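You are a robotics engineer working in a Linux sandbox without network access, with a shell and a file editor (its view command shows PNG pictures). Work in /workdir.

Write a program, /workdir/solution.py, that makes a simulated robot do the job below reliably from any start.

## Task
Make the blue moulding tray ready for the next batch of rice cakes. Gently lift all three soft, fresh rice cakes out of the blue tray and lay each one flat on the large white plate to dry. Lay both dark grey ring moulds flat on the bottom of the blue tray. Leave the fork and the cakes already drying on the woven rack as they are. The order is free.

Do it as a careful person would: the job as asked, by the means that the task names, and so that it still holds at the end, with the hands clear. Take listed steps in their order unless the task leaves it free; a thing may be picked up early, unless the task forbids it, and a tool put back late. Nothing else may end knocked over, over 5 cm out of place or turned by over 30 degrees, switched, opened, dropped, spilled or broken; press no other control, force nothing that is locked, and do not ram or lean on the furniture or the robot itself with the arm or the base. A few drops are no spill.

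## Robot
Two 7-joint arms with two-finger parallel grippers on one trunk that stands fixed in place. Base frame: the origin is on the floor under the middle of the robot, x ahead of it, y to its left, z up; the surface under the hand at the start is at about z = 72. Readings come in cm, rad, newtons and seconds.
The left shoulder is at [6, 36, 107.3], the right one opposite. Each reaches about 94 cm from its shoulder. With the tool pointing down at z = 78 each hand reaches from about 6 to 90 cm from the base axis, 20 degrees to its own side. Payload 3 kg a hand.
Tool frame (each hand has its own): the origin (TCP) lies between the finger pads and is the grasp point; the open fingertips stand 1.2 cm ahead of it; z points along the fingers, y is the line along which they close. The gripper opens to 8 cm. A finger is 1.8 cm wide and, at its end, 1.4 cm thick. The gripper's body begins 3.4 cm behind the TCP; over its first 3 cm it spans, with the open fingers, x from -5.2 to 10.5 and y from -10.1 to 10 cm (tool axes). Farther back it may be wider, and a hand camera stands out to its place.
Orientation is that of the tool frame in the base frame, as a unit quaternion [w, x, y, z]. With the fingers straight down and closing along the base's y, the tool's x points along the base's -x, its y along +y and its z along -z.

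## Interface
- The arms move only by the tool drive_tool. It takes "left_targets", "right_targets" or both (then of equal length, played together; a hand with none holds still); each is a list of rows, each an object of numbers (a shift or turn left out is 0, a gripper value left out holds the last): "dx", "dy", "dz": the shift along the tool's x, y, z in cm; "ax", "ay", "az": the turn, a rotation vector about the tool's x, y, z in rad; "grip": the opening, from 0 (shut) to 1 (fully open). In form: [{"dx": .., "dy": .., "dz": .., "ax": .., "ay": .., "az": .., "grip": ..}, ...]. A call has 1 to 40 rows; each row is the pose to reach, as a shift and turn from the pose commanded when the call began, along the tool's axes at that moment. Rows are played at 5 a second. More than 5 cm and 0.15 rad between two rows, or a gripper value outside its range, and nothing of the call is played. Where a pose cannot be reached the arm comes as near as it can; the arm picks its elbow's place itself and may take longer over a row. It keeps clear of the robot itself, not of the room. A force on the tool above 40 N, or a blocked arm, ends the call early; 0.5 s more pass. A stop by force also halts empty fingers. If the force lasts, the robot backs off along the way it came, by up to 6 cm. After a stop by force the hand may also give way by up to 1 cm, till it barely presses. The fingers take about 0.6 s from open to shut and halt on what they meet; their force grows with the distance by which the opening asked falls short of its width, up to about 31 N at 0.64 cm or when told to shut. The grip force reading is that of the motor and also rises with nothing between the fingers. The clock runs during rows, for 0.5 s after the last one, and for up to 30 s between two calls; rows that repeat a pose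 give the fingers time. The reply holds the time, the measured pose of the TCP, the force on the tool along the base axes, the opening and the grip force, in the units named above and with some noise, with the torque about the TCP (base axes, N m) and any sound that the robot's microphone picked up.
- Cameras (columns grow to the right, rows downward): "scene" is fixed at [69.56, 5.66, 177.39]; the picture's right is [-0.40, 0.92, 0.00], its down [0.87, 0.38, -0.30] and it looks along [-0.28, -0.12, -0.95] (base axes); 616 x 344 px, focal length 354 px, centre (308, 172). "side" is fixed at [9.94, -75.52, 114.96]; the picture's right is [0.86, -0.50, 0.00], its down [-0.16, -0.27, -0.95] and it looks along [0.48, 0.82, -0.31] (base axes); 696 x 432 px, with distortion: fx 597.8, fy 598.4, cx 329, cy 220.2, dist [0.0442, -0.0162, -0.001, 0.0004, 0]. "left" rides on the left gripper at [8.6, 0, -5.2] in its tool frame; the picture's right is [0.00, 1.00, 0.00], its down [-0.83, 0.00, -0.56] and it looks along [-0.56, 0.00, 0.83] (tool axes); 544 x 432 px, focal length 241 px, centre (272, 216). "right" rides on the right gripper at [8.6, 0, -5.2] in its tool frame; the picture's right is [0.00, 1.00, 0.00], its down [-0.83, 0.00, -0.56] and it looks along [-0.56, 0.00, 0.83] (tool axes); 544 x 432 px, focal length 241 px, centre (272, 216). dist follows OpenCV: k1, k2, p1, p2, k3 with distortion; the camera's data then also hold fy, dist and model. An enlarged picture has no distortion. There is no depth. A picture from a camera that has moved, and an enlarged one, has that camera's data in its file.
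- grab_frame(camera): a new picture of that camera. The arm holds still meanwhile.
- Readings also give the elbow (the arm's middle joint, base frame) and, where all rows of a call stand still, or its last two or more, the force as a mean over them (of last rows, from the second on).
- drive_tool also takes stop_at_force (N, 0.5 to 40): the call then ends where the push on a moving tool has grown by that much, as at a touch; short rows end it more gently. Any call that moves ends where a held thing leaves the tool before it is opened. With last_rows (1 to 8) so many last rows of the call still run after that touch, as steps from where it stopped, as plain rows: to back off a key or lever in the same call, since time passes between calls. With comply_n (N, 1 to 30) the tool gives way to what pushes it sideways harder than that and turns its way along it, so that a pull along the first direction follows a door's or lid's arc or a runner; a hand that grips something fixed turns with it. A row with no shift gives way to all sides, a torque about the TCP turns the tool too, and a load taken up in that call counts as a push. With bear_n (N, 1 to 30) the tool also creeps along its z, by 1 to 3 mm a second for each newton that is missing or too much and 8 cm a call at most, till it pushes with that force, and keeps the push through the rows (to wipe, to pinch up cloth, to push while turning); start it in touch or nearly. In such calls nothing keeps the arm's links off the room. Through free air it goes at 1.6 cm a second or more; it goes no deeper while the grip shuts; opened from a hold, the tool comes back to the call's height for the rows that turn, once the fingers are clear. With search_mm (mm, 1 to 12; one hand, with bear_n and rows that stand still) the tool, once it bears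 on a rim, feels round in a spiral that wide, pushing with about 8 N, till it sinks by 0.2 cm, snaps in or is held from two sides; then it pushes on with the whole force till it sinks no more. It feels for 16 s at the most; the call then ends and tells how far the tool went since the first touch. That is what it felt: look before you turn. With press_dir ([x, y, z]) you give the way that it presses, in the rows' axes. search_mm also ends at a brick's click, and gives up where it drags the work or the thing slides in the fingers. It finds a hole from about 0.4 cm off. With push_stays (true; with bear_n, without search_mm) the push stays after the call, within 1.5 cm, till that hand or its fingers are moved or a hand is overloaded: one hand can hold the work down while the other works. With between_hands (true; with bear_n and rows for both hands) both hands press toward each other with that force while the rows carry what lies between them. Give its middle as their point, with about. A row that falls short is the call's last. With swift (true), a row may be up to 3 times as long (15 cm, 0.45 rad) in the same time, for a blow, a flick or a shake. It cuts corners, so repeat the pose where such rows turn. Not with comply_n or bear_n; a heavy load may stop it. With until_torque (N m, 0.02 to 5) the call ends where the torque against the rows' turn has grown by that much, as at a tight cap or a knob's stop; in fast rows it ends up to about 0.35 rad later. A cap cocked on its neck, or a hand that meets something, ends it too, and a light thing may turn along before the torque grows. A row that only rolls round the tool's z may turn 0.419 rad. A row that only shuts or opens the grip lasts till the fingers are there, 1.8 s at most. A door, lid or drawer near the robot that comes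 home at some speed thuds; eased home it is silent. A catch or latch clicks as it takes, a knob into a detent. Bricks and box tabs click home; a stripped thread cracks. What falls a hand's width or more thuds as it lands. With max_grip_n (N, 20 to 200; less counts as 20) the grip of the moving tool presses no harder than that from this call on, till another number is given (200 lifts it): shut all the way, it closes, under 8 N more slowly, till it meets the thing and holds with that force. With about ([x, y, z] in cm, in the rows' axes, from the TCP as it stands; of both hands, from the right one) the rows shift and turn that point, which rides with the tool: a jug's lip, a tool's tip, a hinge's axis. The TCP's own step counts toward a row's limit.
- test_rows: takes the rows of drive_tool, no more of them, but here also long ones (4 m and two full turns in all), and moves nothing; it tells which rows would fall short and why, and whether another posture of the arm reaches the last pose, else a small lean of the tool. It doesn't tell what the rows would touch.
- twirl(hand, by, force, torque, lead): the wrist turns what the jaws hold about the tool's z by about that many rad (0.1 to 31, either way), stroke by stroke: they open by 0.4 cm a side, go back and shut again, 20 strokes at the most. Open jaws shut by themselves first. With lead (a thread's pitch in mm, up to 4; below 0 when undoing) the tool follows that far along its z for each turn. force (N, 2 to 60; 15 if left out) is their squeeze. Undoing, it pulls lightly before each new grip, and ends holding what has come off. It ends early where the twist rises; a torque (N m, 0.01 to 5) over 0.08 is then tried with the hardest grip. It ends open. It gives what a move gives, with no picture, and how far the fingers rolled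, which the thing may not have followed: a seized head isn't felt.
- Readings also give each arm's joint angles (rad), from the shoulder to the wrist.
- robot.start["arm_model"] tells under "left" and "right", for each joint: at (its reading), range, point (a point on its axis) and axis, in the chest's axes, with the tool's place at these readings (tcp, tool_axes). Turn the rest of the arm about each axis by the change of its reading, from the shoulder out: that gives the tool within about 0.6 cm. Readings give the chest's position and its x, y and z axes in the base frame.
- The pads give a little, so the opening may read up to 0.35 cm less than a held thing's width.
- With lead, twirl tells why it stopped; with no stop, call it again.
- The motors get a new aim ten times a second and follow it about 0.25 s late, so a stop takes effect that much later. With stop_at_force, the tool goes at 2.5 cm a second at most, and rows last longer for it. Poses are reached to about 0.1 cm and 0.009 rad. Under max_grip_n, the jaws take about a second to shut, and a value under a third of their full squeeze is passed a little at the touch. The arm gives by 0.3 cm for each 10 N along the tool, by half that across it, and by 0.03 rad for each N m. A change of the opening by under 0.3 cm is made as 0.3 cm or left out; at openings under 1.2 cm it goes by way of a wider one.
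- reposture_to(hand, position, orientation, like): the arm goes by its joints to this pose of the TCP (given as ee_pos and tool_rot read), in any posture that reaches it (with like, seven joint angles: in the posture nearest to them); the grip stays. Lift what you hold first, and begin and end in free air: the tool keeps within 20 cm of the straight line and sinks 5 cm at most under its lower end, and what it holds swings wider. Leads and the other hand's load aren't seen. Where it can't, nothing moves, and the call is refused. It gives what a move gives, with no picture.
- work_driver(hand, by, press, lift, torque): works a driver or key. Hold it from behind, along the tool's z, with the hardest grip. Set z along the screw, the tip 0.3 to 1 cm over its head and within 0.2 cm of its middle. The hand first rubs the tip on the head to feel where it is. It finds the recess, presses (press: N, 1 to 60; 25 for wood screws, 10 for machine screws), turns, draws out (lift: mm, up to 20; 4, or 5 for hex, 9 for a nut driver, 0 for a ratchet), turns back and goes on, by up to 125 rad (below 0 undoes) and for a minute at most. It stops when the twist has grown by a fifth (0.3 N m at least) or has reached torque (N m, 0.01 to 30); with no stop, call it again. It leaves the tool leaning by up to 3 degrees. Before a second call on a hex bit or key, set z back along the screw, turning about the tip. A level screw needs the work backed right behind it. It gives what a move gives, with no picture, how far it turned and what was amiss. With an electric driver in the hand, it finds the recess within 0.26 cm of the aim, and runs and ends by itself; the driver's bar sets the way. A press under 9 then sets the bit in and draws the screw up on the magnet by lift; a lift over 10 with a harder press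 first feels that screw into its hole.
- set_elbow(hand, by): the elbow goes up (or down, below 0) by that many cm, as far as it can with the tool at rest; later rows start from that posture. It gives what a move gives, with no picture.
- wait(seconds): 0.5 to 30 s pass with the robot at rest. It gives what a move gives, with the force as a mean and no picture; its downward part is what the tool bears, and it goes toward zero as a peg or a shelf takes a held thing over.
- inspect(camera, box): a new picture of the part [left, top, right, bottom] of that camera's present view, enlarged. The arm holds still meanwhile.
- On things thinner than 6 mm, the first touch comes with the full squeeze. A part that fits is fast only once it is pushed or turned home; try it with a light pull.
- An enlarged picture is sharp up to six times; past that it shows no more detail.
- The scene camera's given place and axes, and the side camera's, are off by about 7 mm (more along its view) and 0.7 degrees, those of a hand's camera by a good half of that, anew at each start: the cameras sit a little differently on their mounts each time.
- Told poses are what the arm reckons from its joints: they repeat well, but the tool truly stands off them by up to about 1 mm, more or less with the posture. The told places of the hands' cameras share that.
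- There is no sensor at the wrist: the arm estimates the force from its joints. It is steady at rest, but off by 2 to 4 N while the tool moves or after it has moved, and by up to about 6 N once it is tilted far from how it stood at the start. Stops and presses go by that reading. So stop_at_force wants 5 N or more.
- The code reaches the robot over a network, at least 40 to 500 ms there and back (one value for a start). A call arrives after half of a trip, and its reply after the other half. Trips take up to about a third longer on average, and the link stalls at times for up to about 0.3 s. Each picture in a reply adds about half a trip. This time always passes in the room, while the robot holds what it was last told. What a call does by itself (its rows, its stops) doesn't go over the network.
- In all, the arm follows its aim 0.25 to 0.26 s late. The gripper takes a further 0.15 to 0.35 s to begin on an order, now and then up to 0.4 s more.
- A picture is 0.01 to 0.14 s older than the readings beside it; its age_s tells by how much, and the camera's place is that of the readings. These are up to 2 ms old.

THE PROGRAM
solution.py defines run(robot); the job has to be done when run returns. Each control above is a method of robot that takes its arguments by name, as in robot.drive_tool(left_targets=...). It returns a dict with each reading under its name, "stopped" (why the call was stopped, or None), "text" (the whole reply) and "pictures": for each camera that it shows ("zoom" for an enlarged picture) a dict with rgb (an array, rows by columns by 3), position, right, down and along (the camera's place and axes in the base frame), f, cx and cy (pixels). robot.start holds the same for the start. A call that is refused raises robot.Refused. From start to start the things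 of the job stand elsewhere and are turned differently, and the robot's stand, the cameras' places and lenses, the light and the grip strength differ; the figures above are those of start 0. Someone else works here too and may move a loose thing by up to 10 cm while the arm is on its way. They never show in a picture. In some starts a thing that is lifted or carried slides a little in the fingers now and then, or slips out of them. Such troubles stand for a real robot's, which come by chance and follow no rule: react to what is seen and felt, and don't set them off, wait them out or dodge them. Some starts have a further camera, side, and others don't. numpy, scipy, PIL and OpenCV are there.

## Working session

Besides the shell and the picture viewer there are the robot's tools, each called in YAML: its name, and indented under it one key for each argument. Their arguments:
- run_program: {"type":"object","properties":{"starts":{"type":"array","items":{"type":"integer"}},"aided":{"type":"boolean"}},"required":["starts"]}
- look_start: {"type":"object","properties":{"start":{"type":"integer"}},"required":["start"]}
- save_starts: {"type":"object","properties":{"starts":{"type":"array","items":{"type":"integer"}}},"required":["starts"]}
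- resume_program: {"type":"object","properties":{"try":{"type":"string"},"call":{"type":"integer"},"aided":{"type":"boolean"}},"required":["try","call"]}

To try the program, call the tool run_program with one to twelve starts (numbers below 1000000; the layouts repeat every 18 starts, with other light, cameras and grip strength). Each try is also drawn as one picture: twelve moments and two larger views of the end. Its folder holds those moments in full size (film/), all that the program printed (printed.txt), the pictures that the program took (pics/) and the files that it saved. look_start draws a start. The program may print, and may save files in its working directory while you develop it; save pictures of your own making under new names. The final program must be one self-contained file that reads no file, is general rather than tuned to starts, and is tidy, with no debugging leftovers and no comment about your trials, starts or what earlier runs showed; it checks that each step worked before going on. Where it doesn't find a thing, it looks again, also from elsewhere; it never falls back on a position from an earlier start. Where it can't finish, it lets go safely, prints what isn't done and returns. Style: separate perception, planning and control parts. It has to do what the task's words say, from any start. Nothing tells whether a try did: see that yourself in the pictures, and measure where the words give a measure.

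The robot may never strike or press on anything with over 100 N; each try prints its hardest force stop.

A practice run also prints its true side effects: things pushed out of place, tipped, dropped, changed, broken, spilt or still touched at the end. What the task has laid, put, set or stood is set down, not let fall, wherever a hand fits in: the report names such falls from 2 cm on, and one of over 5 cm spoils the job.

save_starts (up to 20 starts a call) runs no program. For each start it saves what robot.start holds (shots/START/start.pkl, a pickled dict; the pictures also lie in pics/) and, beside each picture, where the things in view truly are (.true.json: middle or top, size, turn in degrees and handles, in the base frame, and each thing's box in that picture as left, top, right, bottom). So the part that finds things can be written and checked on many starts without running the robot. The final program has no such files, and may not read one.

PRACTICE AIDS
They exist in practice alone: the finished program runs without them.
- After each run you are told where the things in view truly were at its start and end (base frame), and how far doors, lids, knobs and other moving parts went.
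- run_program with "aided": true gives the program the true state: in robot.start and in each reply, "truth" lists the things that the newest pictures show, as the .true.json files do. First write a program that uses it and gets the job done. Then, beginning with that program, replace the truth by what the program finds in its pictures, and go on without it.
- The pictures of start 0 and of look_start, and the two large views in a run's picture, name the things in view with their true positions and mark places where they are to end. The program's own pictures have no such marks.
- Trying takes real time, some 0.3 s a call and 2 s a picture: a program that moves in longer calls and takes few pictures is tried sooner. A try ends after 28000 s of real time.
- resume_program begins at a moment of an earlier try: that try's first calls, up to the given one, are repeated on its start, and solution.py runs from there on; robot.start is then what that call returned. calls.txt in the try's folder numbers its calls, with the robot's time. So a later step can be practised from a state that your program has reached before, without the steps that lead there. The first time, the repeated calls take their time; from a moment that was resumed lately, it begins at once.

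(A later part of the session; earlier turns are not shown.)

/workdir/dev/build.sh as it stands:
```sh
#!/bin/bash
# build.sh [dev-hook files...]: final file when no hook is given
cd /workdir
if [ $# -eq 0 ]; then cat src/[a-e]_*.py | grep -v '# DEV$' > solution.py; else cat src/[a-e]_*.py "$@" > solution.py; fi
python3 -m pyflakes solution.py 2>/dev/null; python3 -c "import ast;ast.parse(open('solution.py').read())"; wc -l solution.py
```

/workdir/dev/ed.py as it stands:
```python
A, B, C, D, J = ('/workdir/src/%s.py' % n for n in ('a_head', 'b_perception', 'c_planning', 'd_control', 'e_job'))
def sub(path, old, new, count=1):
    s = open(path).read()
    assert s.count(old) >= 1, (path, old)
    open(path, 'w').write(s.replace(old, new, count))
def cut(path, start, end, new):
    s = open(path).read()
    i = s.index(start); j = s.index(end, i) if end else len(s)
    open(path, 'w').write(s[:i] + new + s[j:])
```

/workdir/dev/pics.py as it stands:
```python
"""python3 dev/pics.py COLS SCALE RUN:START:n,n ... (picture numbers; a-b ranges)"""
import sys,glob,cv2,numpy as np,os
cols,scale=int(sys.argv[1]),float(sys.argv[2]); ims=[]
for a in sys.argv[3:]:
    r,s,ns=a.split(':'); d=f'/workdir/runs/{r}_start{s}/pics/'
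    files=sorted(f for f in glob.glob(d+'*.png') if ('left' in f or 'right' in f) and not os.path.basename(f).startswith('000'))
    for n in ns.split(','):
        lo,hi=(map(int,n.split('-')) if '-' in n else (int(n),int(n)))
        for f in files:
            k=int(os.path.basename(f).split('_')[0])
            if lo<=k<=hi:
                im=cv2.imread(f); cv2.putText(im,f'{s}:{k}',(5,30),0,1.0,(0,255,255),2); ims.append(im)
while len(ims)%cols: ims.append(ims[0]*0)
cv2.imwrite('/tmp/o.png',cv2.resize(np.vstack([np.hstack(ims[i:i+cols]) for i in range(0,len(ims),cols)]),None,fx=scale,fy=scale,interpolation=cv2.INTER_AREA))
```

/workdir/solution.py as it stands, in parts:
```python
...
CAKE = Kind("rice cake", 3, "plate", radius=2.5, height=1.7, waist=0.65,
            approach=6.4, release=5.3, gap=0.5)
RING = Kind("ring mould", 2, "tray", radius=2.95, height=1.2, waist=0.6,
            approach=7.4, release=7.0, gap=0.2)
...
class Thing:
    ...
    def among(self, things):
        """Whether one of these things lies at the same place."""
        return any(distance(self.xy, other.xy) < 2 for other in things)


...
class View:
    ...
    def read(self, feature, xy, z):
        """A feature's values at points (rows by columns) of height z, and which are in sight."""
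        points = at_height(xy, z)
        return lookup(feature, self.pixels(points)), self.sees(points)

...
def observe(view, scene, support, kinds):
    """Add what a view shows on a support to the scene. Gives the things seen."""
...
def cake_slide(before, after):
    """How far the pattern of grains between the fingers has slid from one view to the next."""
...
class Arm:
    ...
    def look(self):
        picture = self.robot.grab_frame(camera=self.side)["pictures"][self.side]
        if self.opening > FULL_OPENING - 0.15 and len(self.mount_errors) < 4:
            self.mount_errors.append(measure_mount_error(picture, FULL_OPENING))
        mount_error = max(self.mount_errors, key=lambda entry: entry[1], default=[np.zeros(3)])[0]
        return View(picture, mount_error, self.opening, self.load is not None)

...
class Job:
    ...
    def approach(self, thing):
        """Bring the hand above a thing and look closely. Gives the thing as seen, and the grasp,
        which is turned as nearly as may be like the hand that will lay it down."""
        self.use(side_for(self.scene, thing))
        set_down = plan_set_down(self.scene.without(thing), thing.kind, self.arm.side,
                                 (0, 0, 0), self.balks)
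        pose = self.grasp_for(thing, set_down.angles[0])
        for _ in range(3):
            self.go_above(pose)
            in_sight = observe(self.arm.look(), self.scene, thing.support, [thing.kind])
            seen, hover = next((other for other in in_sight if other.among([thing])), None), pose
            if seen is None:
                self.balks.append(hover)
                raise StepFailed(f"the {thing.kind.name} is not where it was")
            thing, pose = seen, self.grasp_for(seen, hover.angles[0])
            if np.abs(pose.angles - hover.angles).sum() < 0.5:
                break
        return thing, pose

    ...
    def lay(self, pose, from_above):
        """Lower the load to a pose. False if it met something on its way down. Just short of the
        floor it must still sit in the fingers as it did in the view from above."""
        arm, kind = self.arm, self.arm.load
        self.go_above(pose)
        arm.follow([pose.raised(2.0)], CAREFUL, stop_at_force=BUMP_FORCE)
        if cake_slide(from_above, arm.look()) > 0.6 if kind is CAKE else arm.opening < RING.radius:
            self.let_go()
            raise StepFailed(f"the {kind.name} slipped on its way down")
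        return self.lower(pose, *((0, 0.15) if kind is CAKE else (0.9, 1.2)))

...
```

```bash
cd /workdir && cat > /tmp/e3.py <<'EOF'
exec(open('/workdir/dev/ed.py').read())
sub(J,'''        if cake_slide(from_above, arm.look()) > 0.6 if kind is CAKE else arm.opening < RING.radius:
''','''        slipped = (cake_slide(from_above, arm.look()) > 0.6 if kind is CAKE
                   else arm.opening < RING.radius)
        if slipped:
''')
sub(J,'''            in_sight = observe(self.arm.look(), self.scene, thing.support, [thing.kind])
            seen, hover = next((other for other in in_sight if other.among([thing])), None), pose
''','''            hover = pose
            in_sight = observe(self.arm.look(), self.scene, thing.support, [thing.kind])
            seen = next((other for other in in_sight if other.among([thing])), None)
''')
EOF
python3 /tmp/e3.py; dev/build.sh && md5sum solution.py && cp src/* src_v4/
```

```text
1277 solution.py
10fd03ac2adefa59be60c05a4cce24ae  solution.py
```

run_program:
  starts: [106,107,108,109,110,111,112,113,114]

```text
start 106: the program ran to its end; ended at 253 s after 135 calls; force stops 0; side effects: none; picture: runs/034_start106/film.png
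truly, at the start (base frame, cm): fresh rice cake middle [33.3, -13.2, 73.0]; dinner plate middle [72.9, -12.1, 73.4], turned 94.0 degrees; fresh rice cake middle [39.4, -15.2, 73.0]; fresh rice cake middle [38.7, -4.9, 73.0]; ring mould middle [53.4, -4.4, 72.6], turned 0.0 degrees; blue tray top [33.8, -8.0, 72.3], turned -89.0 degrees; ring mould middle [69.4, 9.8, 72.6], turned -97.0 degrees; drying rice cake middle [55.7, 18.1, 72.7], turned 67.0 degrees; drying rice cake middle [49.4, 19.3, 72.7], turned -82.0 degrees; drying rice cake middle [43.5, 20.5, 72.8], turned 43.0 degrees; drying rice cake middle [62.0, 18.6, 72.7], turned 154.0 degrees; drying rice cake middle [55.6, 24.0, 72.7], turned -154.0 degrees; drying rice cake middle [49.2, 25.1, 72.7], turned 144.0 degrees; drying rice cake middle [37.6, 19.7, 72.7], turned 112.0 degrees; drying rice cake middle [67.4, 18.7, 72.8], turned -113.0 degrees; drying rice cake middle [62.1, 24.2, 72.7], turned -110.0 degrees
truly, at the end (base frame, cm): fresh rice cake middle [71.1, -9.2, 73.4]; dinner plate middle [72.9, -12.1, 73.4], turned 94.0 degrees; fresh rice cake middle [71.1, -15.5, 73.4]; fresh rice cake middle [76.8, -12.2, 73.6]; ring mould middle [38.7, -3.1, 72.9], turned 0.0 degrees; blue tray top [33.8, -8.0, 72.3], turned -89.0 degrees; ring mould middle [38.9, -13.3, 72.9], turned -132.0 degrees; drying rice cake middle [61.7, 48.3, 72.8], turned 67.0 degrees; drying rice cake middle [57.3, 42.5, 72.7], turned -69.0 degrees; drying rice cake middle [62.9, 42.7, 72.7], turned -148.0 degrees; drying rice cake middle [55.4, 48.3, 72.7], turned 142.0 degrees; drying rice cake middle [67.1, 48.1, 72.7], turned 179.0 degrees; drying rice cake middle [62.4, 36.7, 72.7], turned -29.0 degrees; drying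 rice cake middle [68.1, 42.0, 72.8], turned -69.0 degrees; drying rice cake middle [56.4, 36.4, 72.7], turned 97.0 degrees; drying rice cake middle [50.9, 42.8, 72.7], turned -121.0 degrees
Done: the cakes lie on the plate and the rings in the tray.

start 107: the program ran to its end; ended at 281 s after 135 calls; force stops 0; side effects: none; picture: runs/034_start107/film.png
truly, at the start (base frame, cm): fresh rice cake middle [33.3, -8.2, 73.0]; dinner plate middle [75.6, -10.2, 73.5], turned -128.0 degrees; fresh rice cake middle [39.4, -10.2, 73.0]; fresh rice cake middle [38.7, 0.1, 73.0]; ring mould middle [52.5, 12.9, 72.6], turned 179.0 degrees; blue tray top [33.8, -3.0, 72.3], turned -89.0 degrees; ring mould middle [68.1, 15.5, 72.6], turned -8.0 degrees; drying rice cake middle [49.4, 24.3, 72.7], turned -82.0 degrees; drying rice cake middle [43.5, 25.5, 72.8], turned 43.0 degrees; drying rice cake middle [55.7, 23.1, 72.7], turned 67.0 degrees; drying rice cake middle [49.2, 30.1, 72.7], turned 144.0 degrees; drying rice cake middle [44.0, 31.1, 72.7], turned -156.0 degrees; drying rice cake middle [37.6, 24.7, 72.7], turned 112.0 degrees; drying rice cake middle [55.6, 29.0, 72.7], turned -154.0 degrees; drying rice cake middle [38.6, 30.9, 72.7], turned -108.0 degrees; drying rice cake middle [49.1, 35.9, 72.7], turned -48.0 degrees
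truly, at the end (base frame, cm): fresh rice cake middle [73.8, -7.1, 73.5]; dinner plate middle [75.6, -10.2, 73.5], turned -128.0 degrees; fresh rice cake middle [73.7, -13.4, 73.5]; fresh rice cake middle [79.4, -10.2, 73.7]; ring mould middle [38.7, -8.0, 72.9], turned 179.0 degrees; blue tray top [33.8, -3.0, 72.3], turned -89.0 degrees; ring mould middle [38.5, 1.8, 72.9], turned -34.0 degrees; drying rice cake middle [57.3, 47.5, 72.7], turned -69.0 degrees; drying rice cake middle [62.4, 41.7, 72.7], turned -29.0 degrees; drying rice cake middle [62.9, 47.7, 72.7], turned -148.0 degrees; drying rice cake middle [56.4, 41.4, 72.7], turned 97.0 degrees; drying rice cake middle [68.1, 47.0, 72.8], turned -69.0 degrees; drying rice cake middle [61.7, 53.3, 72.8], turned 67.0 degrees; drying rice cake middle [67.8, 41.8, 72.7], turned -161.0 degrees; drying rice cake middle [55.4, 53.3, 72.7], turned 142.0 degrees; drying rice cake middle [50.9, 47.8, 72.7], turned -121.0 degrees
Done: the cakes lie on the plate and the rings in the tray.

start 108: the program ran to its end; ended at 262 s after 135 calls; force stops 0; side effects: none; picture: runs/034_start108/film.png
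truly, at the start (base frame, cm): fresh rice cake middle [33.3, -3.2, 73.0]; dinner plate middle [65.2, -6.1, 73.2], turned -171.0 degrees; fresh rice cake middle [39.4, -5.2, 73.0]; fresh rice cake middle [38.7, 5.1, 73.0]; ring mould middle [57.8, 18.1, 72.6], turned 65.0 degrees; blue tray top [33.9, 2.0, 72.3], turned -89.0 degrees; ring mould middle [69.0, 18.6, 72.6], turned -34.0 degrees; drying rice cake middle [55.7, 28.1, 72.7], turned 67.0 degrees; drying rice cake middle [62.0, 28.6, 72.7], turned 154.0 degrees; drying rice cake middle [49.4, 29.3, 72.7], turned -82.0 degrees; drying rice cake middle [55.6, 34.0, 72.7], turned -154.0 degrees; drying rice cake middle [62.1, 34.2, 72.7], turned -110.0 degrees; drying rice cake middle [67.4, 28.7, 72.8], turned -113.0 degrees; drying rice cake middle [49.2, 35.1, 72.7], turned 144.0 degrees; drying rice cake middle [67.3, 33.9, 72.8], turned -97.0 degrees; drying rice cake middle [43.5, 30.5, 72.8], turned 43.0 degrees
truly, at the end (base frame, cm): fresh rice cake middle [63.5, -2.9, 73.3]; dinner plate middle [65.2, -6.1, 73.2], turned -171.0 degrees; fresh rice cake middle [63.3, -9.7, 73.3]; fresh rice cake middle [69.1, -6.1, 73.3]; ring mould middle [38.7, 7.5, 72.9], turned 64.0 degrees; blue tray top [34.0, 2.4, 72.3], turned -88.0 degrees; ring mould middle [38.9, -2.4, 72.9], turned -34.0 degrees; drying rice cake middle [62.4, 46.7, 72.7], turned -29.0 degrees; drying rice cake middle [56.4, 46.4, 72.7], turned 97.0 degrees; drying rice cake middle [62.0, 39.6, 72.7], turned -11.0 degrees; drying rice cake middle [55.3, 40.2, 72.7], turned -164.0 degrees; drying rice cake middle [67.8, 46.8, 72.7], turned -161.0 degrees; drying rice cake middle [57.3, 52.5, 72.7], turned -69.0 degrees; drying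 rice cake middle [62.9, 52.7, 72.7], turned -148.0 degrees; drying rice cake middle [67.3, 39.2, 72.8], turned 6.0 degrees; drying rice cake middle [50.0, 46.6, 72.8], turned 173.0 degrees
Done: the cakes lie on the plate and the rings in the tray.

start 109: the program ran to its end; ended at 278 s after 135 calls; force stops 0; side effects: none; picture: runs/034_start109/film.png
truly, at the start (base frame, cm): fresh rice cake middle [33.3, -13.2, 73.0]; dinner plate middle [75.1, -11.8, 73.5], turned 4.0 degrees; fresh rice cake middle [39.4, -15.2, 73.0]; fresh rice cake middle [38.7, -4.9, 73.0]; ring mould middle [53.8, -2.3, 72.6], turned 61.0 degrees; blue tray top [33.8, -8.0, 72.3], turned -89.0 degrees; ring mould middle [74.9, 10.2, 72.8], turned -97.0 degrees; drying rice cake middle [49.4, 19.3, 72.7], turned -82.0 degrees; drying rice cake middle [55.7, 18.1, 72.7], turned 67.0 degrees; drying rice cake middle [49.2, 25.1, 72.7], turned 144.0 degrees; drying rice cake middle [55.6, 24.0, 72.7], turned -154.0 degrees; drying rice cake middle [43.5, 20.5, 72.8], turned 43.0 degrees; drying rice cake middle [44.0, 26.1, 72.7], turned -156.0 degrees; drying rice cake middle [62.0, 18.6, 72.7], turned 154.0 degrees; drying rice cake middle [55.3, 30.2, 72.7], turned -164.0 degrees; drying rice cake middle [49.0, 30.9, 72.7], turned -48.0 degrees
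truly, at the end (base frame, cm): fresh rice cake middle [73.2, -8.6, 73.5]; dinner plate middle [75.1, -11.8, 73.5], turned 4.0 degrees; fresh rice cake middle [73.1, -15.0, 73.4]; fresh rice cake middle [78.9, -11.7, 73.6]; ring mould middle [38.8, -2.6, 72.9], turned 61.0 degrees; blue tray top [34.2, -7.7, 72.3], turned -89.0 degrees; ring mould middle [34.3, -17.3, 72.9], turned -142.0 degrees; drying rice cake middle [62.9, 42.7, 72.7], turned -148.0 degrees; drying rice cake middle [62.4, 36.7, 72.7], turned -29.0 degrees; drying rice cake middle [68.1, 42.0, 72.8], turned -69.0 degrees; drying rice cake middle [50.9, 42.8, 72.7], turned -121.0 degrees; drying rice cake middle [56.4, 36.4, 72.7], turned 97.0 degrees; drying rice cake middle [67.8, 36.8, 72.7], turned -161.0 degrees; drying rice cake middle [50.0, 36.6, 72.8], turned 173.0 degrees; drying rice cake middle [73.2, 42.9, 72.7], turned -30.0 degrees; drying rice cake middle [62.0, 29.6, 72.7], turned -11.0 degrees
Done: the cakes lie on the plate and the rings in the tray.

start 110: the program ran to its end; ended at 284 s after 137 calls; force stops 0; side effects: none; picture: runs/034_start110/film.png
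truly, at the start (base frame, cm): fresh rice cake middle [34.6, -6.7, 73.1]; dinner plate middle [77.3, -8.7, 73.5], turned 166.0 degrees; fresh rice cake middle [28.6, -4.7, 73.0]; fresh rice cake middle [29.4, -15.1, 73.2]; ring mould middle [59.0, 13.2, 72.6], turned 149.0 degrees; blue tray top [34.2, -11.9, 72.5], turned 92.0 degrees; ring mould middle [71.8, 13.5, 72.6], turned -8.0 degrees; drying rice cake middle [55.7, 23.1, 72.7], turned 67.0 degrees; drying rice cake middle [62.0, 23.6, 72.7], turned 154.0 degrees; drying rice cake middle [49.4, 24.3, 72.7], turned -82.0 degrees; fork middle [38.1, -17.8, 73.1], turned 117.0 degrees; drying rice cake middle [55.6, 29.0, 72.7], turned -154.0 degrees; drying rice cake middle [62.1, 29.2, 72.7], turned -110.0 degrees; drying rice cake middle [49.2, 30.1, 72.7], turned 144.0 degrees; drying rice cake middle [67.4, 23.7, 72.8], turned -113.0 degrees; drying rice cake middle [43.5, 25.5, 72.8], turned 43.0 degrees
truly, at the end (base frame, cm): fresh rice cake middle [79.7, -10.9, 73.5]; dinner plate middle [77.3, -8.7, 73.5], turned 166.0 degrees; fresh rice cake middle [73.9, -9.4, 73.5]; fresh rice cake middle [78.1, -5.3, 73.6]; ring mould middle [29.0, -7.1, 73.0], turned 149.0 degrees; blue tray top [34.2, -11.9, 72.5], turned 92.0 degrees; ring mould middle [29.2, -17.0, 73.1], turned -4.0 degrees; drying rice cake middle [57.3, 47.5, 72.7], turned -69.0 degrees; drying rice cake middle [62.4, 41.7, 72.7], turned -29.0 degrees; drying rice cake middle [62.9, 47.7, 72.7], turned -148.0 degrees; drying rice cake middle [56.4, 41.4, 72.7], turned 97.0 degrees; drying rice cake middle [68.1, 47.0, 72.8], turned -69.0 degrees; drying rice cake middle [61.7, 53.3, 72.8], turned 67.0 degrees; drying rice cake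 middle [67.8, 41.8, 72.7], turned -161.0 degrees; drying rice cake middle [55.4, 53.3, 72.7], turned 142.0 degrees; drying rice cake middle [50.9, 47.8, 72.7], turned -121.0 degrees
Done: the cakes lie on the plate and the rings in the tray.

start 111: the program ran to its end; ended at 264 s after 135 calls; force stops 0; side effects: none; picture: runs/034_start111/film.png
truly, at the start (base frame, cm): fresh rice cake middle [38.3, -8.2, 73.0]; dinner plate middle [74.3, -12.0, 73.4], turned 34.0 degrees; fresh rice cake middle [44.4, -10.2, 73.0]; fresh rice cake middle [43.7, 0.1, 73.0]; ring mould middle [66.1, 12.5, 72.6], turned 147.0 degrees; blue tray top [38.8, -3.0, 72.3], turned -89.0 degrees; ring mould middle [79.6, 13.2, 72.8], turned -127.0 degrees; drying rice cake middle [60.6, 29.0, 72.7], turned -154.0 degrees; drying rice cake middle [60.7, 23.1, 72.7], turned 67.0 degrees; drying rice cake middle [54.4, 24.3, 72.7], turned -82.0 degrees; drying rice cake middle [54.2, 30.0, 72.7], turned 144.0 degrees; drying rice cake middle [60.3, 35.2, 72.7], turned -164.0 degrees; drying rice cake middle [67.1, 29.2, 72.7], turned -110.0 degrees; drying rice cake middle [67.0, 23.6, 72.7], turned 154.0 degrees; drying rice cake middle [48.5, 25.5, 72.8], turned 43.0 degrees; drying rice cake middle [54.1, 35.9, 72.7], turned -48.0 degrees
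truly, at the end (base frame, cm): fresh rice cake middle [72.6, -8.6, 73.4]; dinner plate middle [74.3, -12.0, 73.4], turned 34.0 degrees; fresh rice cake middle [72.7, -15.1, 73.4]; fresh rice cake middle [78.4, -11.7, 73.5]; ring mould middle [43.6, 2.1, 72.9], turned 147.0 degrees; blue tray top [38.9, -2.9, 72.3], turned -89.0 degrees; ring mould middle [43.9, -7.8, 72.9], turned -127.0 degrees; drying rice cake middle [62.3, 47.5, 72.7], turned -69.0 degrees; drying rice cake middle [61.4, 41.4, 72.7], turned 97.0 degrees; drying rice cake middle [55.9, 47.8, 72.7], turned -121.0 degrees; drying rice cake middle [55.0, 41.6, 72.8], turned 173.0 degrees; drying rice cake middle [67.4, 41.7, 72.7], turned -29.0 degrees; drying rice cake middle [60.4, 53.3, 72.7], turned 142.0 degrees; drying rice cake middle [67.9, 47.7, 72.7], turned -148.0 degrees; drying rice cake middle [60.3, 35.2, 72.7], turned -164.0 degrees; drying rice cake middle [54.1, 53.5, 72.8], turned -76.0 degrees
Done: the cakes lie on the plate and the rings in the tray.

start 112: the program ran to its end; ended at 258 s after 134 calls; force stops 0; side effects: none; picture: runs/034_start112/film.png
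truly, at the start (base frame, cm): fresh rice cake middle [38.3, -3.2, 73.0]; dinner plate middle [76.9, -5.1, 73.4], turned -105.0 degrees; fresh rice cake middle [44.4, -5.2, 73.0]; fresh rice cake middle [43.7, 5.1, 73.0]; ring mould middle [59.6, 18.1, 72.6], turned -129.0 degrees; blue tray top [38.9, 2.0, 72.3], turned -89.0 degrees; ring mould middle [77.4, 18.0, 72.6], turned -71.0 degrees; drying rice cake middle [60.6, 34.0, 72.7], turned -154.0 degrees; drying rice cake middle [60.7, 28.1, 72.7], turned 67.0 degrees; drying rice cake middle [54.2, 35.0, 72.7], turned 144.0 degrees; drying rice cake middle [54.4, 29.3, 72.7], turned -82.0 degrees; drying rice cake middle [60.3, 40.2, 72.7], turned -164.0 degrees; drying rice cake middle [67.1, 34.2, 72.7], turned -110.0 degrees; drying rice cake middle [67.0, 28.6, 72.7], turned 154.0 degrees; drying rice cake middle [54.1, 40.9, 72.7], turned -48.0 degrees; drying rice cake middle [67.0, 39.6, 72.7], turned -11.0 degrees
truly, at the end (base frame, cm): fresh rice cake middle [79.5, -7.8, 73.5]; dinner plate middle [76.9, -5.1, 73.4], turned -105.0 degrees; fresh rice cake middle [73.5, -7.2, 73.4]; fresh rice cake middle [77.0, -1.4, 73.5]; ring mould middle [43.7, 7.0, 72.9], turned -129.0 degrees; blue tray top [38.8, 2.1, 72.3], turned -89.0 degrees; ring mould middle [43.9, -3.1, 72.9], turned -70.0 degrees; drying rice cake middle [61.4, 46.4, 72.7], turned 97.0 degrees; drying rice cake middle [55.0, 46.6, 72.8], turned 173.0 degrees; drying rice cake middle [60.3, 40.2, 72.7], turned -164.0 degrees; drying rice cake middle [54.1, 40.9, 72.7], turned -48.0 degrees; drying rice cake middle [67.4, 46.7, 72.7], turned -29.0 degrees; drying rice cake middle [62.3, 52.5, 72.7], turned -69.0 degrees; drying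 rice cake middle [67.0, 39.6, 72.7], turned -11.0 degrees; drying rice cake middle [55.9, 52.8, 72.7], turned -121.0 degrees; drying rice cake middle [60.6, 34.0, 72.7], turned -154.0 degrees
Done: the cakes lie on the plate and the rings in the tray.

start 113: the program ran to its end; ended at 280 s after 139 calls; force stops 0; side effects: none; picture: runs/034_start113/film.png
truly, at the start (base frame, cm): fresh rice cake middle [40.1, -3.6, 73.1]; dinner plate middle [90.6, -12.2, 73.4], turned 121.0 degrees; fresh rice cake middle [33.9, -1.6, 73.0]; fresh rice cake middle [34.9, -12.1, 73.1]; ring mould middle [57.9, 12.0, 72.6], turned 75.0 degrees; blue tray top [39.7, -9.0, 72.4], turned 91.0 degrees; ring mould middle [75.4, 13.9, 72.6], turned -58.0 degrees; drying rice cake middle [60.6, 29.0, 72.7], turned -154.0 degrees; drying rice cake middle [60.7, 23.1, 72.7], turned 67.0 degrees; drying rice cake middle [67.1, 29.2, 72.7], turned -110.0 degrees; drying rice cake middle [67.0, 23.6, 72.7], turned 154.0 degrees; drying rice cake middle [54.4, 24.3, 72.7], turned -82.0 degrees; drying rice cake middle [54.2, 30.0, 72.7], turned 144.0 degrees; drying rice cake middle [60.3, 35.2, 72.7], turned -164.0 degrees; drying rice cake middle [67.0, 34.6, 72.7], turned -11.0 degrees; drying rice cake middle [72.3, 28.9, 72.8], turned -97.0 degrees
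truly, at the end (base frame, cm): fresh rice cake middle [91.7, -15.7, 73.4]; dinner plate middle [90.6, -12.2, 73.4], turned 121.0 degrees; fresh rice cake middle [86.3, -12.1, 73.5]; fresh rice cake middle [90.7, -8.3, 73.4]; ring mould middle [34.8, -14.0, 73.1], turned 76.0 degrees; blue tray top [39.7, -8.8, 72.4], turned 91.0 degrees; ring mould middle [34.5, -3.8, 73.0], turned -64.0 degrees; drying rice cake middle [62.3, 47.5, 72.7], turned -69.0 degrees; drying rice cake middle [61.4, 41.4, 72.7], turned 97.0 degrees; drying rice cake middle [55.9, 47.8, 72.7], turned -121.0 degrees; drying rice cake middle [55.0, 41.6, 72.8], turned 173.0 degrees; drying rice cake middle [67.4, 41.7, 72.7], turned -29.0 degrees; drying rice cake middle [60.4, 53.3, 72.7], turned 142.0 degrees; drying rice cake middle [67.9, 47.7, 72.7], turned -148.0 degrees; drying rice cake middle [60.3, 35.2, 72.7], turned -164.0 degrees; drying rice cake middle [54.1, 53.5, 72.8], turned -76.0 degrees
Done: the cakes lie on the plate and the rings in the tray.

start 114: the program ran to its end; ended at 340 s after 176 calls; force stops 0; side effects: none; picture: runs/034_start114/film.png
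truly, at the start (base frame, cm): fresh rice cake middle [33.3, -13.2, 73.0]; dinner plate middle [69.9, -15.5, 73.4], turned 49.0 degrees; fresh rice cake middle [39.4, -15.2, 73.0]; fresh rice cake middle [38.7, -4.9, 73.0]; ring mould middle [60.5, 9.3, 72.6], turned -169.0 degrees; blue tray top [33.8, -8.0, 72.3], turned -89.0 degrees; ring mould middle [69.6, 9.1, 72.6], turned 162.0 degrees; drying rice cake middle [67.4, 18.7, 72.8], turned -113.0 degrees; drying rice cake middle [62.0, 18.6, 72.7], turned 154.0 degrees; drying rice cake middle [72.7, 18.7, 72.8], turned 64.0 degrees; drying rice cake middle [67.3, 23.9, 72.8], turned -97.0 degrees; drying rice cake middle [62.1, 24.2, 72.7], turned -110.0 degrees; drying rice cake middle [72.5, 24.1, 72.7], turned 10.0 degrees; drying rice cake middle [67.3, 29.2, 72.8], turned 6.0 degrees; drying rice cake middle [55.7, 18.1, 72.7], turned 67.0 degrees; drying rice cake middle [62.0, 29.6, 72.7], turned -11.0 degrees
truly, at the end (base frame, cm): fresh rice cake middle [68.1, -12.1, 73.4]; dinner plate middle [69.9, -15.5, 73.4], turned 49.0 degrees; fresh rice cake middle [68.1, -18.7, 73.4]; fresh rice cake middle [73.9, -15.3, 73.5]; ring mould middle [34.0, -17.6, 72.9], turned 156.0 degrees; blue tray top [33.9, -7.9, 72.3], turned -89.0 degrees; ring mould middle [38.6, -2.7, 72.9], turned 162.0 degrees; drying rice cake middle [61.7, 48.3, 72.8], turned 67.0 degrees; drying rice cake middle [57.3, 42.5, 72.7], turned -69.0 degrees; drying rice cake middle [62.9, 42.7, 72.7], turned -148.0 degrees; drying rice cake middle [55.4, 48.3, 72.7], turned 142.0 degrees; drying rice cake middle [67.1, 48.1, 72.7], turned 179.0 degrees; drying rice cake middle [62.4, 36.7, 72.7], turned -29.0 degrees; drying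 rice cake middle [68.1, 42.0, 72.8], turned -69.0 degrees; drying rice cake middle [50.9, 42.8, 72.7], turned -121.0 degrees; drying rice cake middle [56.4, 36.4, 72.7], turned 97.0 degrees
Looking again: the rice cake did not come up with the hand.
Looking again: the rice cake did not come up with the hand.
Done: the cakes lie on the plate and the rings in the tray.
```

run_program:
  starts: [115,116,117,118,119,120,121,122,123]

```text
start 115: the program ran to its end; ended at 261 s after 135 calls; force stops 0; side effects: none; picture: runs/035_start115/film.png
truly, at the start (base frame, cm): fresh rice cake middle [34.8, -12.6, 73.0]; dinner plate middle [74.4, -12.3, 73.5], turned 6.0 degrees; fresh rice cake middle [40.9, -14.5, 73.0]; fresh rice cake middle [40.0, -4.1, 73.0]; ring mould middle [54.3, -1.3, 72.6], turned -174.0 degrees; blue tray top [35.2, -7.3, 72.3], turned -88.0 degrees; ring mould middle [71.8, 10.6, 72.6], turned -89.0 degrees; drying rice cake middle [49.4, 19.3, 72.7], turned -82.0 degrees; drying rice cake middle [55.7, 18.1, 72.7], turned 67.0 degrees; drying rice cake middle [49.2, 25.1, 72.7], turned 144.0 degrees; drying rice cake middle [55.6, 24.0, 72.7], turned -154.0 degrees; drying rice cake middle [43.5, 20.5, 72.8], turned 43.0 degrees; drying rice cake middle [44.0, 26.1, 72.7], turned -156.0 degrees; drying rice cake middle [62.0, 18.6, 72.7], turned 154.0 degrees; drying rice cake middle [49.0, 30.9, 72.7], turned -48.0 degrees; drying rice cake middle [55.3, 30.2, 72.7], turned -164.0 degrees
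truly, at the end (base frame, cm): fresh rice cake middle [72.5, -9.0, 73.4]; dinner plate middle [74.4, -12.3, 73.5], turned 6.0 degrees; fresh rice cake middle [72.4, -15.3, 73.4]; fresh rice cake middle [78.1, -12.1, 73.6]; ring mould middle [39.7, -2.1, 72.9], turned -175.0 degrees; blue tray top [35.2, -7.3, 72.3], turned -88.0 degrees; ring mould middle [35.4, -17.2, 72.9], turned -101.0 degrees; drying rice cake middle [62.4, 36.7, 72.7], turned -29.0 degrees; drying rice cake middle [68.1, 42.0, 72.8], turned -69.0 degrees; drying rice cake middle [56.4, 36.4, 72.7], turned 97.0 degrees; drying rice cake middle [67.8, 36.8, 72.7], turned -161.0 degrees; drying rice cake middle [50.0, 36.6, 72.8], turned 173.0 degrees; drying rice cake middle [73.2, 42.9, 72.7], turned -30.0 degrees; drying rice cake middle [62.0, 29.6, 72.7], turned -11.0 degrees; drying rice cake middle [55.3, 30.2, 72.7], turned -164.0 degrees; drying rice cake middle [73.1, 36.4, 72.8], turned 94.0 degrees
Done: the cakes lie on the plate and the rings in the tray.

start 116: the program ran to its end; ended at 301 s after 138 calls; force stops 0; side effects: none; picture: runs/035_start116/film.png
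truly, at the start (base frame, cm): fresh rice cake middle [34.1, -11.3, 73.1]; dinner plate middle [77.5, -8.2, 73.5], turned -16.0 degrees; fresh rice cake middle [33.4, -18.3, 73.2]; fresh rice cake middle [42.6, -15.6, 73.2]; ring mould middle [74.9, 15.2, 72.8], turned -102.0 degrees; blue tray top [39.2, -11.2, 72.4], turned -175.0 degrees; ring mould middle [64.8, 14.4, 72.6], turned 118.0 degrees; drying rice cake middle [62.0, 23.6, 72.7], turned 154.0 degrees; drying rice cake middle [55.7, 23.1, 72.7], turned 67.0 degrees; drying rice cake middle [67.4, 23.7, 72.8], turned -113.0 degrees; drying rice cake middle [62.1, 29.2, 72.7], turned -110.0 degrees; drying rice cake middle [72.7, 23.7, 72.8], turned 64.0 degrees; drying rice cake middle [67.3, 28.9, 72.8], turned -97.0 degrees; drying rice cake middle [55.6, 29.0, 72.7], turned -154.0 degrees; drying rice cake middle [49.4, 24.3, 72.7], turned -82.0 degrees; drying rice cake middle [72.5, 29.1, 72.7], turned 10.0 degrees
truly, at the end (base frame, cm): fresh rice cake middle [80.1, -10.7, 73.5]; dinner plate middle [77.5, -8.2, 73.5], turned -16.0 degrees; fresh rice cake middle [74.0, -9.2, 73.5]; fresh rice cake middle [78.6, -4.9, 73.6]; ring mould middle [44.6, -15.2, 73.1], turned -103.0 degrees; blue tray top [39.2, -11.1, 72.4], turned -175.0 degrees; ring mould middle [29.0, -12.2, 73.0], turned 91.0 degrees; drying rice cake middle [57.3, 47.5, 72.7], turned -69.0 degrees; drying rice cake middle [62.4, 41.7, 72.7], turned -29.0 degrees; drying rice cake middle [62.9, 47.7, 72.7], turned -148.0 degrees; drying rice cake middle [56.4, 41.4, 72.7], turned 97.0 degrees; drying rice cake middle [68.1, 47.0, 72.8], turned -69.0 degrees; drying rice cake middle [61.7, 53.3, 72.8], turned 67.0 degrees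; drying rice cake middle [67.8, 41.8, 72.7], turned -161.0 degrees; drying rice cake middle [55.4, 53.3, 72.7], turned 142.0 degrees; drying rice cake middle [50.9, 47.8, 72.7], turned -121.0 degrees
Done: the cakes lie on the plate and the rings in the tray.

start 117: the program ran to its end; ended at 264 s after 135 calls; force stops 0; side effects: none; picture: runs/035_start117/film.png
truly, at the start (base frame, cm): fresh rice cake middle [33.3, -3.2, 73.0]; dinner plate middle [69.7, -4.9, 73.4], turned -76.0 degrees; fresh rice cake middle [39.4, -5.2, 73.0]; fresh rice cake middle [38.7, 5.1, 73.0]; ring mould middle [58.4, 19.2, 72.6], turned -161.0 degrees; blue tray top [33.9, 2.0, 72.3], turned -89.0 degrees; ring mould middle [75.0, 19.3, 72.8], turned -147.0 degrees; drying rice cake middle [49.4, 29.3, 72.7], turned -82.0 degrees; drying rice cake middle [43.5, 30.5, 72.8], turned 43.0 degrees; drying rice cake middle [55.7, 28.1, 72.7], turned 67.0 degrees; drying rice cake middle [37.6, 29.7, 72.7], turned 112.0 degrees; drying rice cake middle [49.2, 35.1, 72.7], turned 144.0 degrees; drying rice cake middle [44.0, 36.1, 72.7], turned -156.0 degrees; drying rice cake middle [55.6, 34.0, 72.7], turned -154.0 degrees; drying rice cake middle [38.6, 35.9, 72.7], turned -108.0 degrees; drying rice cake middle [31.9, 28.7, 72.7], turned 157.0 degrees
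truly, at the end (base frame, cm): fresh rice cake middle [67.7, -1.7, 73.4]; dinner plate middle [69.7, -4.9, 73.4], turned -76.0 degrees; fresh rice cake middle [67.7, -8.1, 73.4]; fresh rice cake middle [73.4, -4.8, 73.5]; ring mould middle [38.4, 6.9, 72.9], turned -126.0 degrees; blue tray top [33.9, 2.0, 72.3], turned -89.0 degrees; ring mould middle [33.8, -7.7, 72.9], turned 153.0 degrees; drying rice cake middle [62.4, 46.7, 72.7], turned -29.0 degrees; drying rice cake middle [56.4, 46.4, 72.7], turned 97.0 degrees; drying rice cake middle [62.0, 39.6, 72.7], turned -11.0 degrees; drying rice cake middle [55.3, 40.2, 72.7], turned -164.0 degrees; drying rice cake middle [67.8, 46.8, 72.7], turned -161.0 degrees; drying rice cake middle [57.3, 52.5, 72.7], turned -69.0 degrees; drying rice cake middle [62.9, 52.7, 72.7], turned -148.0 degrees; drying rice cake middle [67.3, 39.2, 72.8], turned 6.0 degrees; drying rice cake middle [50.0, 46.6, 72.8], turned 173.0 degrees
Done: the cakes lie on the plate and the rings in the tray.

start 118: the program ran to its end; ended at 380 s after 197 calls; force stops 0; side effects: none; picture: runs/035_start118/film.png
truly, at the start (base frame, cm): fresh rice cake middle [38.3, -8.2, 73.0]; dinner plate middle [76.3, -10.2, 73.4], turned -98.0 degrees; fresh rice cake middle [44.4, -10.2, 73.0]; fresh rice cake middle [43.7, 0.1, 73.0]; ring mould middle [61.2, 11.0, 72.6], turned 44.0 degrees; blue tray top [38.8, -3.0, 72.3], turned -89.0 degrees; ring mould middle [76.8, 13.3, 72.6], turned 20.0 degrees; drying rice cake middle [54.4, 24.3, 72.7], turned -82.0 degrees; drying rice cake middle [48.5, 25.5, 72.8], turned 43.0 degrees; drying rice cake middle [54.2, 30.0, 72.7], turned 144.0 degrees; drying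 rice cake middle [60.7, 23.1, 72.7], turned 67.0 degrees; drying rice cake middle [60.6, 29.0, 72.7], turned -154.0 degrees; drying rice cake middle [49.0, 31.1, 72.7], turned -156.0 degrees; drying rice cake middle [42.6, 24.7, 72.7], turned 112.0 degrees; drying rice cake middle [54.1, 35.9, 72.7], turned -48.0 degrees; drying rice cake middle [43.6, 30.9, 72.7], turned -108.0 degrees
truly, at the end (base frame, cm): fresh rice cake middle [76.4, -0.4, 73.4]; dinner plate middle [77.7, -4.0, 73.4], turned -96.0 degrees; fresh rice cake middle [74.2, -6.1, 73.4]; fresh rice cake middle [80.2, -9.4, 73.6]; ring mould middle [38.8, -12.9, 72.9], turned -34.0 degrees; blue tray top [38.9, -2.9, 72.3], turned -89.0 degrees; ring mould middle [43.5, 2.3, 72.9], turned 84.0 degrees; drying rice cake middle [62.3, 47.5, 72.7], turned -69.0 degrees; drying rice cake middle [61.4, 41.4, 72.7], turned 97.0 degrees; drying rice cake middle [55.9, 47.8, 72.7], turned -121.0 degrees; drying rice cake middle [55.0, 41.6, 72.8], turned 173.0 degrees; drying rice cake middle [67.4, 41.7, 72.7], turned -29.0 degrees; drying rice cake middle [60.4, 53.3, 72.7], turned 142.0 degrees; drying rice cake middle [67.9, 47.7, 72.7], turned -148.0 degrees; drying rice cake middle [60.3, 35.2, 72.7], turned -164.0 degrees; drying rice cake middle [54.1, 53.5, 72.8], turned -76.0 degrees
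Looking again: the rice cake slipped out of the hand.
Looking again: the rice cake did not come up with the hand.
Looking again: the hand met something on its way down.
Looking again: the hand met something on its way down.
Looking again: there is no way to take the rice cake.
Not done: a rice cake does not lie well in the plate.

start 119: the program ran to its end; ended at 281 s after 134 calls; force stops 0; side effects: none; picture: runs/035_start119/film.png
truly, at the start (base frame, cm): fresh rice cake middle [34.8, -2.6, 73.0]; dinner plate middle [74.2, -3.0, 73.5], turned -80.0 degrees; fresh rice cake middle [40.4, -5.6, 73.0]; fresh rice cake middle [41.5, 4.7, 73.0]; ring mould middle [63.8, 18.2, 72.6], turned -50.0 degrees; blue tray top [36.2, 2.5, 72.3], turned -99.0 degrees; ring mould middle [74.5, 19.6, 72.8], turned 39.0 degrees; drying rice cake middle [55.6, 34.0, 72.7], turned -154.0 degrees; drying rice cake middle [62.1, 34.2, 72.7], turned -110.0 degrees; drying rice cake middle [62.0, 28.6, 72.7], turned 154.0 degrees; drying rice cake middle [55.7, 28.1, 72.7], turned 67.0 degrees; drying rice cake middle [62.0, 39.6, 72.7], turned -11.0 degrees; drying rice cake middle [67.3, 33.9, 72.8], turned -97.0 degrees; drying rice cake middle [55.3, 40.2, 72.7], turned -164.0 degrees; drying rice cake middle [67.4, 28.7, 72.8], turned -113.0 degrees; drying rice cake middle [49.4, 29.3, 72.7], turned -82.0 degrees
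truly, at the end (base frame, cm): fresh rice cake middle [76.3, -7.0, 73.5]; dinner plate middle [74.2, -3.0, 73.5], turned -80.0 degrees; fresh rice cake middle [70.2, -3.2, 73.4]; fresh rice cake middle [76.2, 0.2, 73.6]; ring mould middle [40.3, -3.4, 72.9], turned -50.0 degrees; blue tray top [36.2, 2.5, 72.3], turned -99.0 degrees; ring mould middle [41.5, 6.7, 72.9], turned 39.0 degrees; drying rice cake middle [62.4, 46.7, 72.7], turned -29.0 degrees; drying rice cake middle [56.4, 46.4, 72.7], turned 97.0 degrees; drying rice cake middle [62.0, 39.6, 72.7], turned -11.0 degrees; drying rice cake middle [55.3, 40.2, 72.7], turned -164.0 degrees; drying rice cake middle [57.3, 52.5, 72.7], turned -69.0 degrees; drying rice cake middle [67.8, 46.8, 72.7], turned -161.0 degrees; drying rice cake middle [62.9, 52.7, 72.7], turned -148.0 degrees; drying rice cake middle [67.3, 39.2, 72.8], turned 6.0 degrees; drying rice cake middle [50.0, 46.6, 72.8], turned 173.0 degrees
Done: the cakes lie on the plate and the rings in the tray.

start 120: the program ran to its end; ended at 259 s after 134 calls; force stops 0; side effects: none; picture: runs/035_start120/film.png
truly, at the start (base frame, cm): fresh rice cake middle [34.9, 2.8, 73.0]; dinner plate middle [79.0, -13.3, 73.5], turned 101.0 degrees; fresh rice cake middle [28.9, 4.9, 73.0]; fresh rice cake middle [29.4, -5.4, 73.0]; ring mould middle [55.6, 8.1, 72.6], turned 37.0 degrees; blue tray top [34.3, -2.4, 72.3], turned 90.0 degrees; ring mould middle [72.8, 13.0, 72.6], turned 165.0 degrees; drying rice cake middle [49.2, 30.1, 72.7], turned 144.0 degrees; drying rice cake middle [49.4, 24.3, 72.7], turned -82.0 degrees; drying rice cake middle [43.5, 25.5, 72.8], turned 43.0 degrees; drying rice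 cake middle [44.0, 31.1, 72.7], turned -156.0 degrees; drying rice cake middle [55.6, 29.0, 72.7], turned -154.0 degrees; drying rice cake middle [49.1, 35.9, 72.7], turned -48.0 degrees; drying rice cake middle [55.7, 23.1, 72.7], turned 67.0 degrees; drying rice cake middle [38.6, 30.9, 72.7], turned -108.0 degrees; drying rice cake middle [43.4, 36.4, 72.7], turned 30.0 degrees
truly, at the end (base frame, cm): fresh rice cake middle [81.6, -15.8, 73.4]; dinner plate middle [79.0, -13.3, 73.5], turned 101.0 degrees; fresh rice cake middle [75.6, -14.2, 73.6]; fresh rice cake middle [80.0, -9.8, 73.5]; ring mould middle [29.3, -7.4, 72.9], turned 37.0 degrees; blue tray top [34.4, -2.4, 72.3], turned 90.0 degrees; ring mould middle [29.1, 2.6, 72.9], turned 164.0 degrees; drying rice cake middle [57.3, 47.5, 72.7], turned -69.0 degrees; drying rice cake middle [62.4, 41.7, 72.7], turned -29.0 degrees; drying rice cake middle [62.9, 47.7, 72.7], turned -148.0 degrees; drying rice cake middle [56.4, 41.4, 72.7], turned 97.0 degrees; drying rice cake middle [68.1, 47.0, 72.8], turned -69.0 degrees; drying rice cake middle [61.7, 53.3, 72.8], turned 67.0 degrees; drying rice cake middle [67.8, 41.8, 72.7], turned -161.0 degrees; drying rice cake middle [55.4, 53.3, 72.7], turned 142.0 degrees; drying rice cake middle [50.9, 47.8, 72.7], turned -121.0 degrees
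Done: the cakes lie on the plate and the rings in the tray.

start 121: the program ran to its end; ended at 259 s after 134 calls; force stops 0; side effects: none; picture: runs/035_start121/film.png
truly, at the start (base frame, cm): fresh rice cake middle [32.1, -4.2, 73.3]; dinner plate middle [76.2, -8.3, 73.4], turned 105.0 degrees; fresh rice cake middle [30.1, -10.3, 73.3]; fresh rice cake middle [40.9, -9.2, 73.2]; ring mould middle [50.9, 16.9, 72.6], turned -179.0 degrees; blue tray top [37.7, -4.5, 72.5], turned -177.0 degrees; ring mould middle [67.2, 14.0, 72.6], turned 80.0 degrees; drying rice cake middle [54.4, 24.3, 72.7], turned -82.0 degrees; drying rice cake middle [60.7, 23.1, 72.7], turned 67.0 degrees; drying rice cake middle [48.5, 25.5, 72.8], turned 43.0 degrees; drying rice cake middle [54.2, 30.0, 72.7], turned 144.0 degrees; drying rice cake middle [60.6, 29.0, 72.7], turned -154.0 degrees; drying rice cake middle [42.6, 24.7, 72.7], turned 112.0 degrees; drying rice cake middle [67.0, 23.6, 72.7], turned 154.0 degrees; drying rice cake middle [49.0, 31.1, 72.7], turned -156.0 degrees; stained tin lid middle [69.8, -34.8, 65.7], turned -88.0 degrees
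truly, at the end (base frame, cm): fresh rice cake middle [79.4, -8.5, 73.5]; dinner plate middle [76.2, -8.3, 73.4], turned 105.0 degrees; fresh rice cake middle [73.2, -11.3, 73.4]; fresh rice cake middle [73.8, -4.9, 73.4]; ring mould middle [27.6, -4.9, 73.3], turned 146.0 degrees; blue tray top [37.8, -4.4, 72.5], turned -177.0 degrees; ring mould middle [42.8, -9.1, 73.1], turned 80.0 degrees; drying rice cake middle [62.3, 47.5, 72.7], turned -69.0 degrees; drying rice cake middle [61.4, 41.4, 72.7], turned 97.0 degrees; drying rice cake middle [55.9, 47.8, 72.7], turned -121.0 degrees; drying rice cake middle [55.0, 41.6, 72.8], turned 173.0 degrees; drying rice cake middle [67.4, 41.7, 72.7], turned -29.0 degrees; drying rice cake middle [60.4, 53.3, 72.7], turned 142.0 degrees; drying rice cake middle [67.9, 47.7, 72.7], turned -148.0 degrees; drying rice cake middle [60.3, 35.2, 72.7], turned -164.0 degrees; drying rice cake middle [54.1, 53.5, 72.8], turned -76.0 degrees
Done: the cakes lie on the plate and the rings in the tray.

start 122: the program ran to its end; ended at 255 s after 135 calls; force stops 0; side effects: none; picture: runs/035_start122/film.png
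truly, at the start (base frame, cm): fresh rice cake middle [33.3, -8.2, 73.0]; dinner plate middle [71.9, -12.9, 73.4], turned 164.0 degrees; fresh rice cake middle [39.4, -10.2, 73.0]; fresh rice cake middle [38.7, 0.1, 73.0]; ring mould middle [57.9, 10.5, 72.6], turned -162.0 degrees; blue tray top [33.8, -3.0, 72.3], turned -89.0 degrees; ring mould middle [68.0, 13.0, 72.6], turned -90.0 degrees; drying rice cake middle [49.4, 24.3, 72.7], turned -82.0 degrees; drying rice cake middle [55.7, 23.1, 72.7], turned 67.0 degrees; drying rice cake middle [43.5, 25.5, 72.8], turned 43.0 degrees; drying rice cake middle [49.2, 30.1, 72.7], turned 144.0 degrees; drying rice cake middle [55.6, 29.0, 72.7], turned -154.0 degrees; drying rice cake middle [37.6, 24.7, 72.7], turned 112.0 degrees; drying rice cake middle [62.0, 23.6, 72.7], turned 154.0 degrees; drying rice cake middle [44.0, 31.1, 72.7], turned -156.0 degrees; drying rice cake middle [38.6, 30.9, 72.7], turned -108.0 degrees
truly, at the end (base frame, cm): fresh rice cake middle [70.2, -9.4, 73.4]; dinner plate middle [71.9, -12.9, 73.4], turned 164.0 degrees; fresh rice cake middle [70.2, -15.6, 73.4]; fresh rice cake middle [75.9, -12.5, 73.6]; ring mould middle [38.6, 1.8, 72.9], turned -162.0 degrees; blue tray top [33.8, -3.0, 72.3], turned -89.0 degrees; ring mould middle [38.8, -7.7, 72.9], turned -83.0 degrees; drying rice cake middle [62.4, 41.7, 72.7], turned -29.0 degrees; drying rice cake middle [67.8, 41.8, 72.7], turned -161.0 degrees; drying rice cake middle [50.0, 41.6, 72.8], turned 173.0 degrees; drying rice cake middle [62.0, 34.6, 72.7], turned -11.0 degrees; drying rice cake middle [55.3, 35.2, 72.7], turned -164.0 degrees; drying rice cake middle [67.3, 34.2, 72.8], turned 6.0 degrees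; drying rice cake middle [73.1, 41.4, 72.8], turned 94.0 degrees; drying rice cake middle [73.2, 47.9, 72.7], turned -30.0 degrees; drying rice cake middle [49.1, 35.9, 72.7], turned -48.0 degrees
Done: the cakes lie on the plate and the rings in the tray.

start 123: the program ran to its end; ended at 321 s after 156 calls; force stops 0; side effects: none; picture: runs/035_start123/film.png
truly, at the start (base frame, cm): fresh rice cake middle [38.3, -3.2, 73.0]; dinner plate middle [70.4, -4.8, 73.2], turned 89.0 degrees; fresh rice cake middle [44.4, -5.2, 73.0]; fresh rice cake middle [43.7, 5.1, 73.0]; ring mould middle [64.2, 16.4, 72.6], turned 153.0 degrees; blue tray top [38.9, 2.0, 72.3], turned -89.0 degrees; ring mould middle [73.0, 18.0, 72.6], turned -90.0 degrees; drying rice cake middle [42.6, 29.7, 72.7], turned 112.0 degrees; drying rice cake middle [48.5, 30.5, 72.8], turned 43.0 degrees; drying rice cake middle [36.9, 28.7, 72.7], turned 157.0 degrees; drying rice cake middle [43.6, 35.9, 72.7], turned -108.0 degrees; drying rice cake middle [38.2, 34.4, 72.7], turned -80.0 degrees; drying rice cake middle [49.0, 36.1, 72.7], turned -156.0 degrees; drying rice cake middle [54.4, 29.3, 72.7], turned -82.0 degrees; drying rice cake middle [54.2, 35.0, 72.7], turned 144.0 degrees; drying rice cake middle [32.6, 33.5, 72.8], turned -177.0 degrees
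truly, at the end (base frame, cm): fresh rice cake middle [73.0, 4.8, 73.3]; dinner plate middle [72.9, 1.1, 73.2], turned 90.0 degrees; fresh rice cake middle [70.0, -0.6, 73.3]; fresh rice cake middle [76.3, -0.8, 73.3]; ring mould middle [38.7, -5.3, 72.9], turned 119.0 degrees; blue tray top [38.9, 2.0, 72.3], turned -89.0 degrees; ring mould middle [43.2, 7.2, 72.9], turned -30.0 degrees; drying rice cake middle [55.0, 46.6, 72.8], turned 173.0 degrees; drying rice cake middle [60.3, 40.2, 72.7], turned -164.0 degrees; drying rice cake middle [54.1, 40.9, 72.7], turned -48.0 degrees; drying rice cake middle [67.0, 39.6, 72.7], turned -11.0 degrees; drying rice cake middle [49.0, 46.9, 72.7], turned -128.0 degrees; drying rice cake middle [60.6, 34.0, 72.7], turned -154.0 degrees; drying rice cake middle [54.2, 35.0, 72.7], turned 144.0 degrees; drying rice cake middle [48.4, 41.4, 72.7], turned 30.0 degrees; drying rice cake middle [72.8, 46.8, 72.7], turned -161.0 degrees
Done: the cakes lie on the plate and the rings in the tray.
```

```bash
cd /workdir && ls runs/035_start118/pics/*.png | xargs -n1 basename | tr '\n' ' '; python3 dev/pics.py 5 0.55 035:118:75-175
```

```text
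000_left.png 000_right.png 000_scene.png 000_side.png 003_right.png 006_right.png 009_right.png 019_right.png 021_right.png 024_right.png 028_right.png 036_right.png 042_right.png 045_right.png 048_right.png 058_right.png 060_right.png 068_right.png 070_right.png 073_right.png 087_right.png 089_right.png 092_right.png 105_right.png 107_right.png 110_right.png 112_right.png 114_right.png 124_right.png 126_right.png 129_right.png 132_right.png 141_right.png 144_right.png 146_right.png 155_right.png 157_right.png 161_right.png 163_right.png 167_right.png 170_right.png 179_right.png 181_right.png 185_left.png 195_left.png 206_left.png 208_left.png 210_left.png 220_left.png 231_left.png 234_left.png 
```

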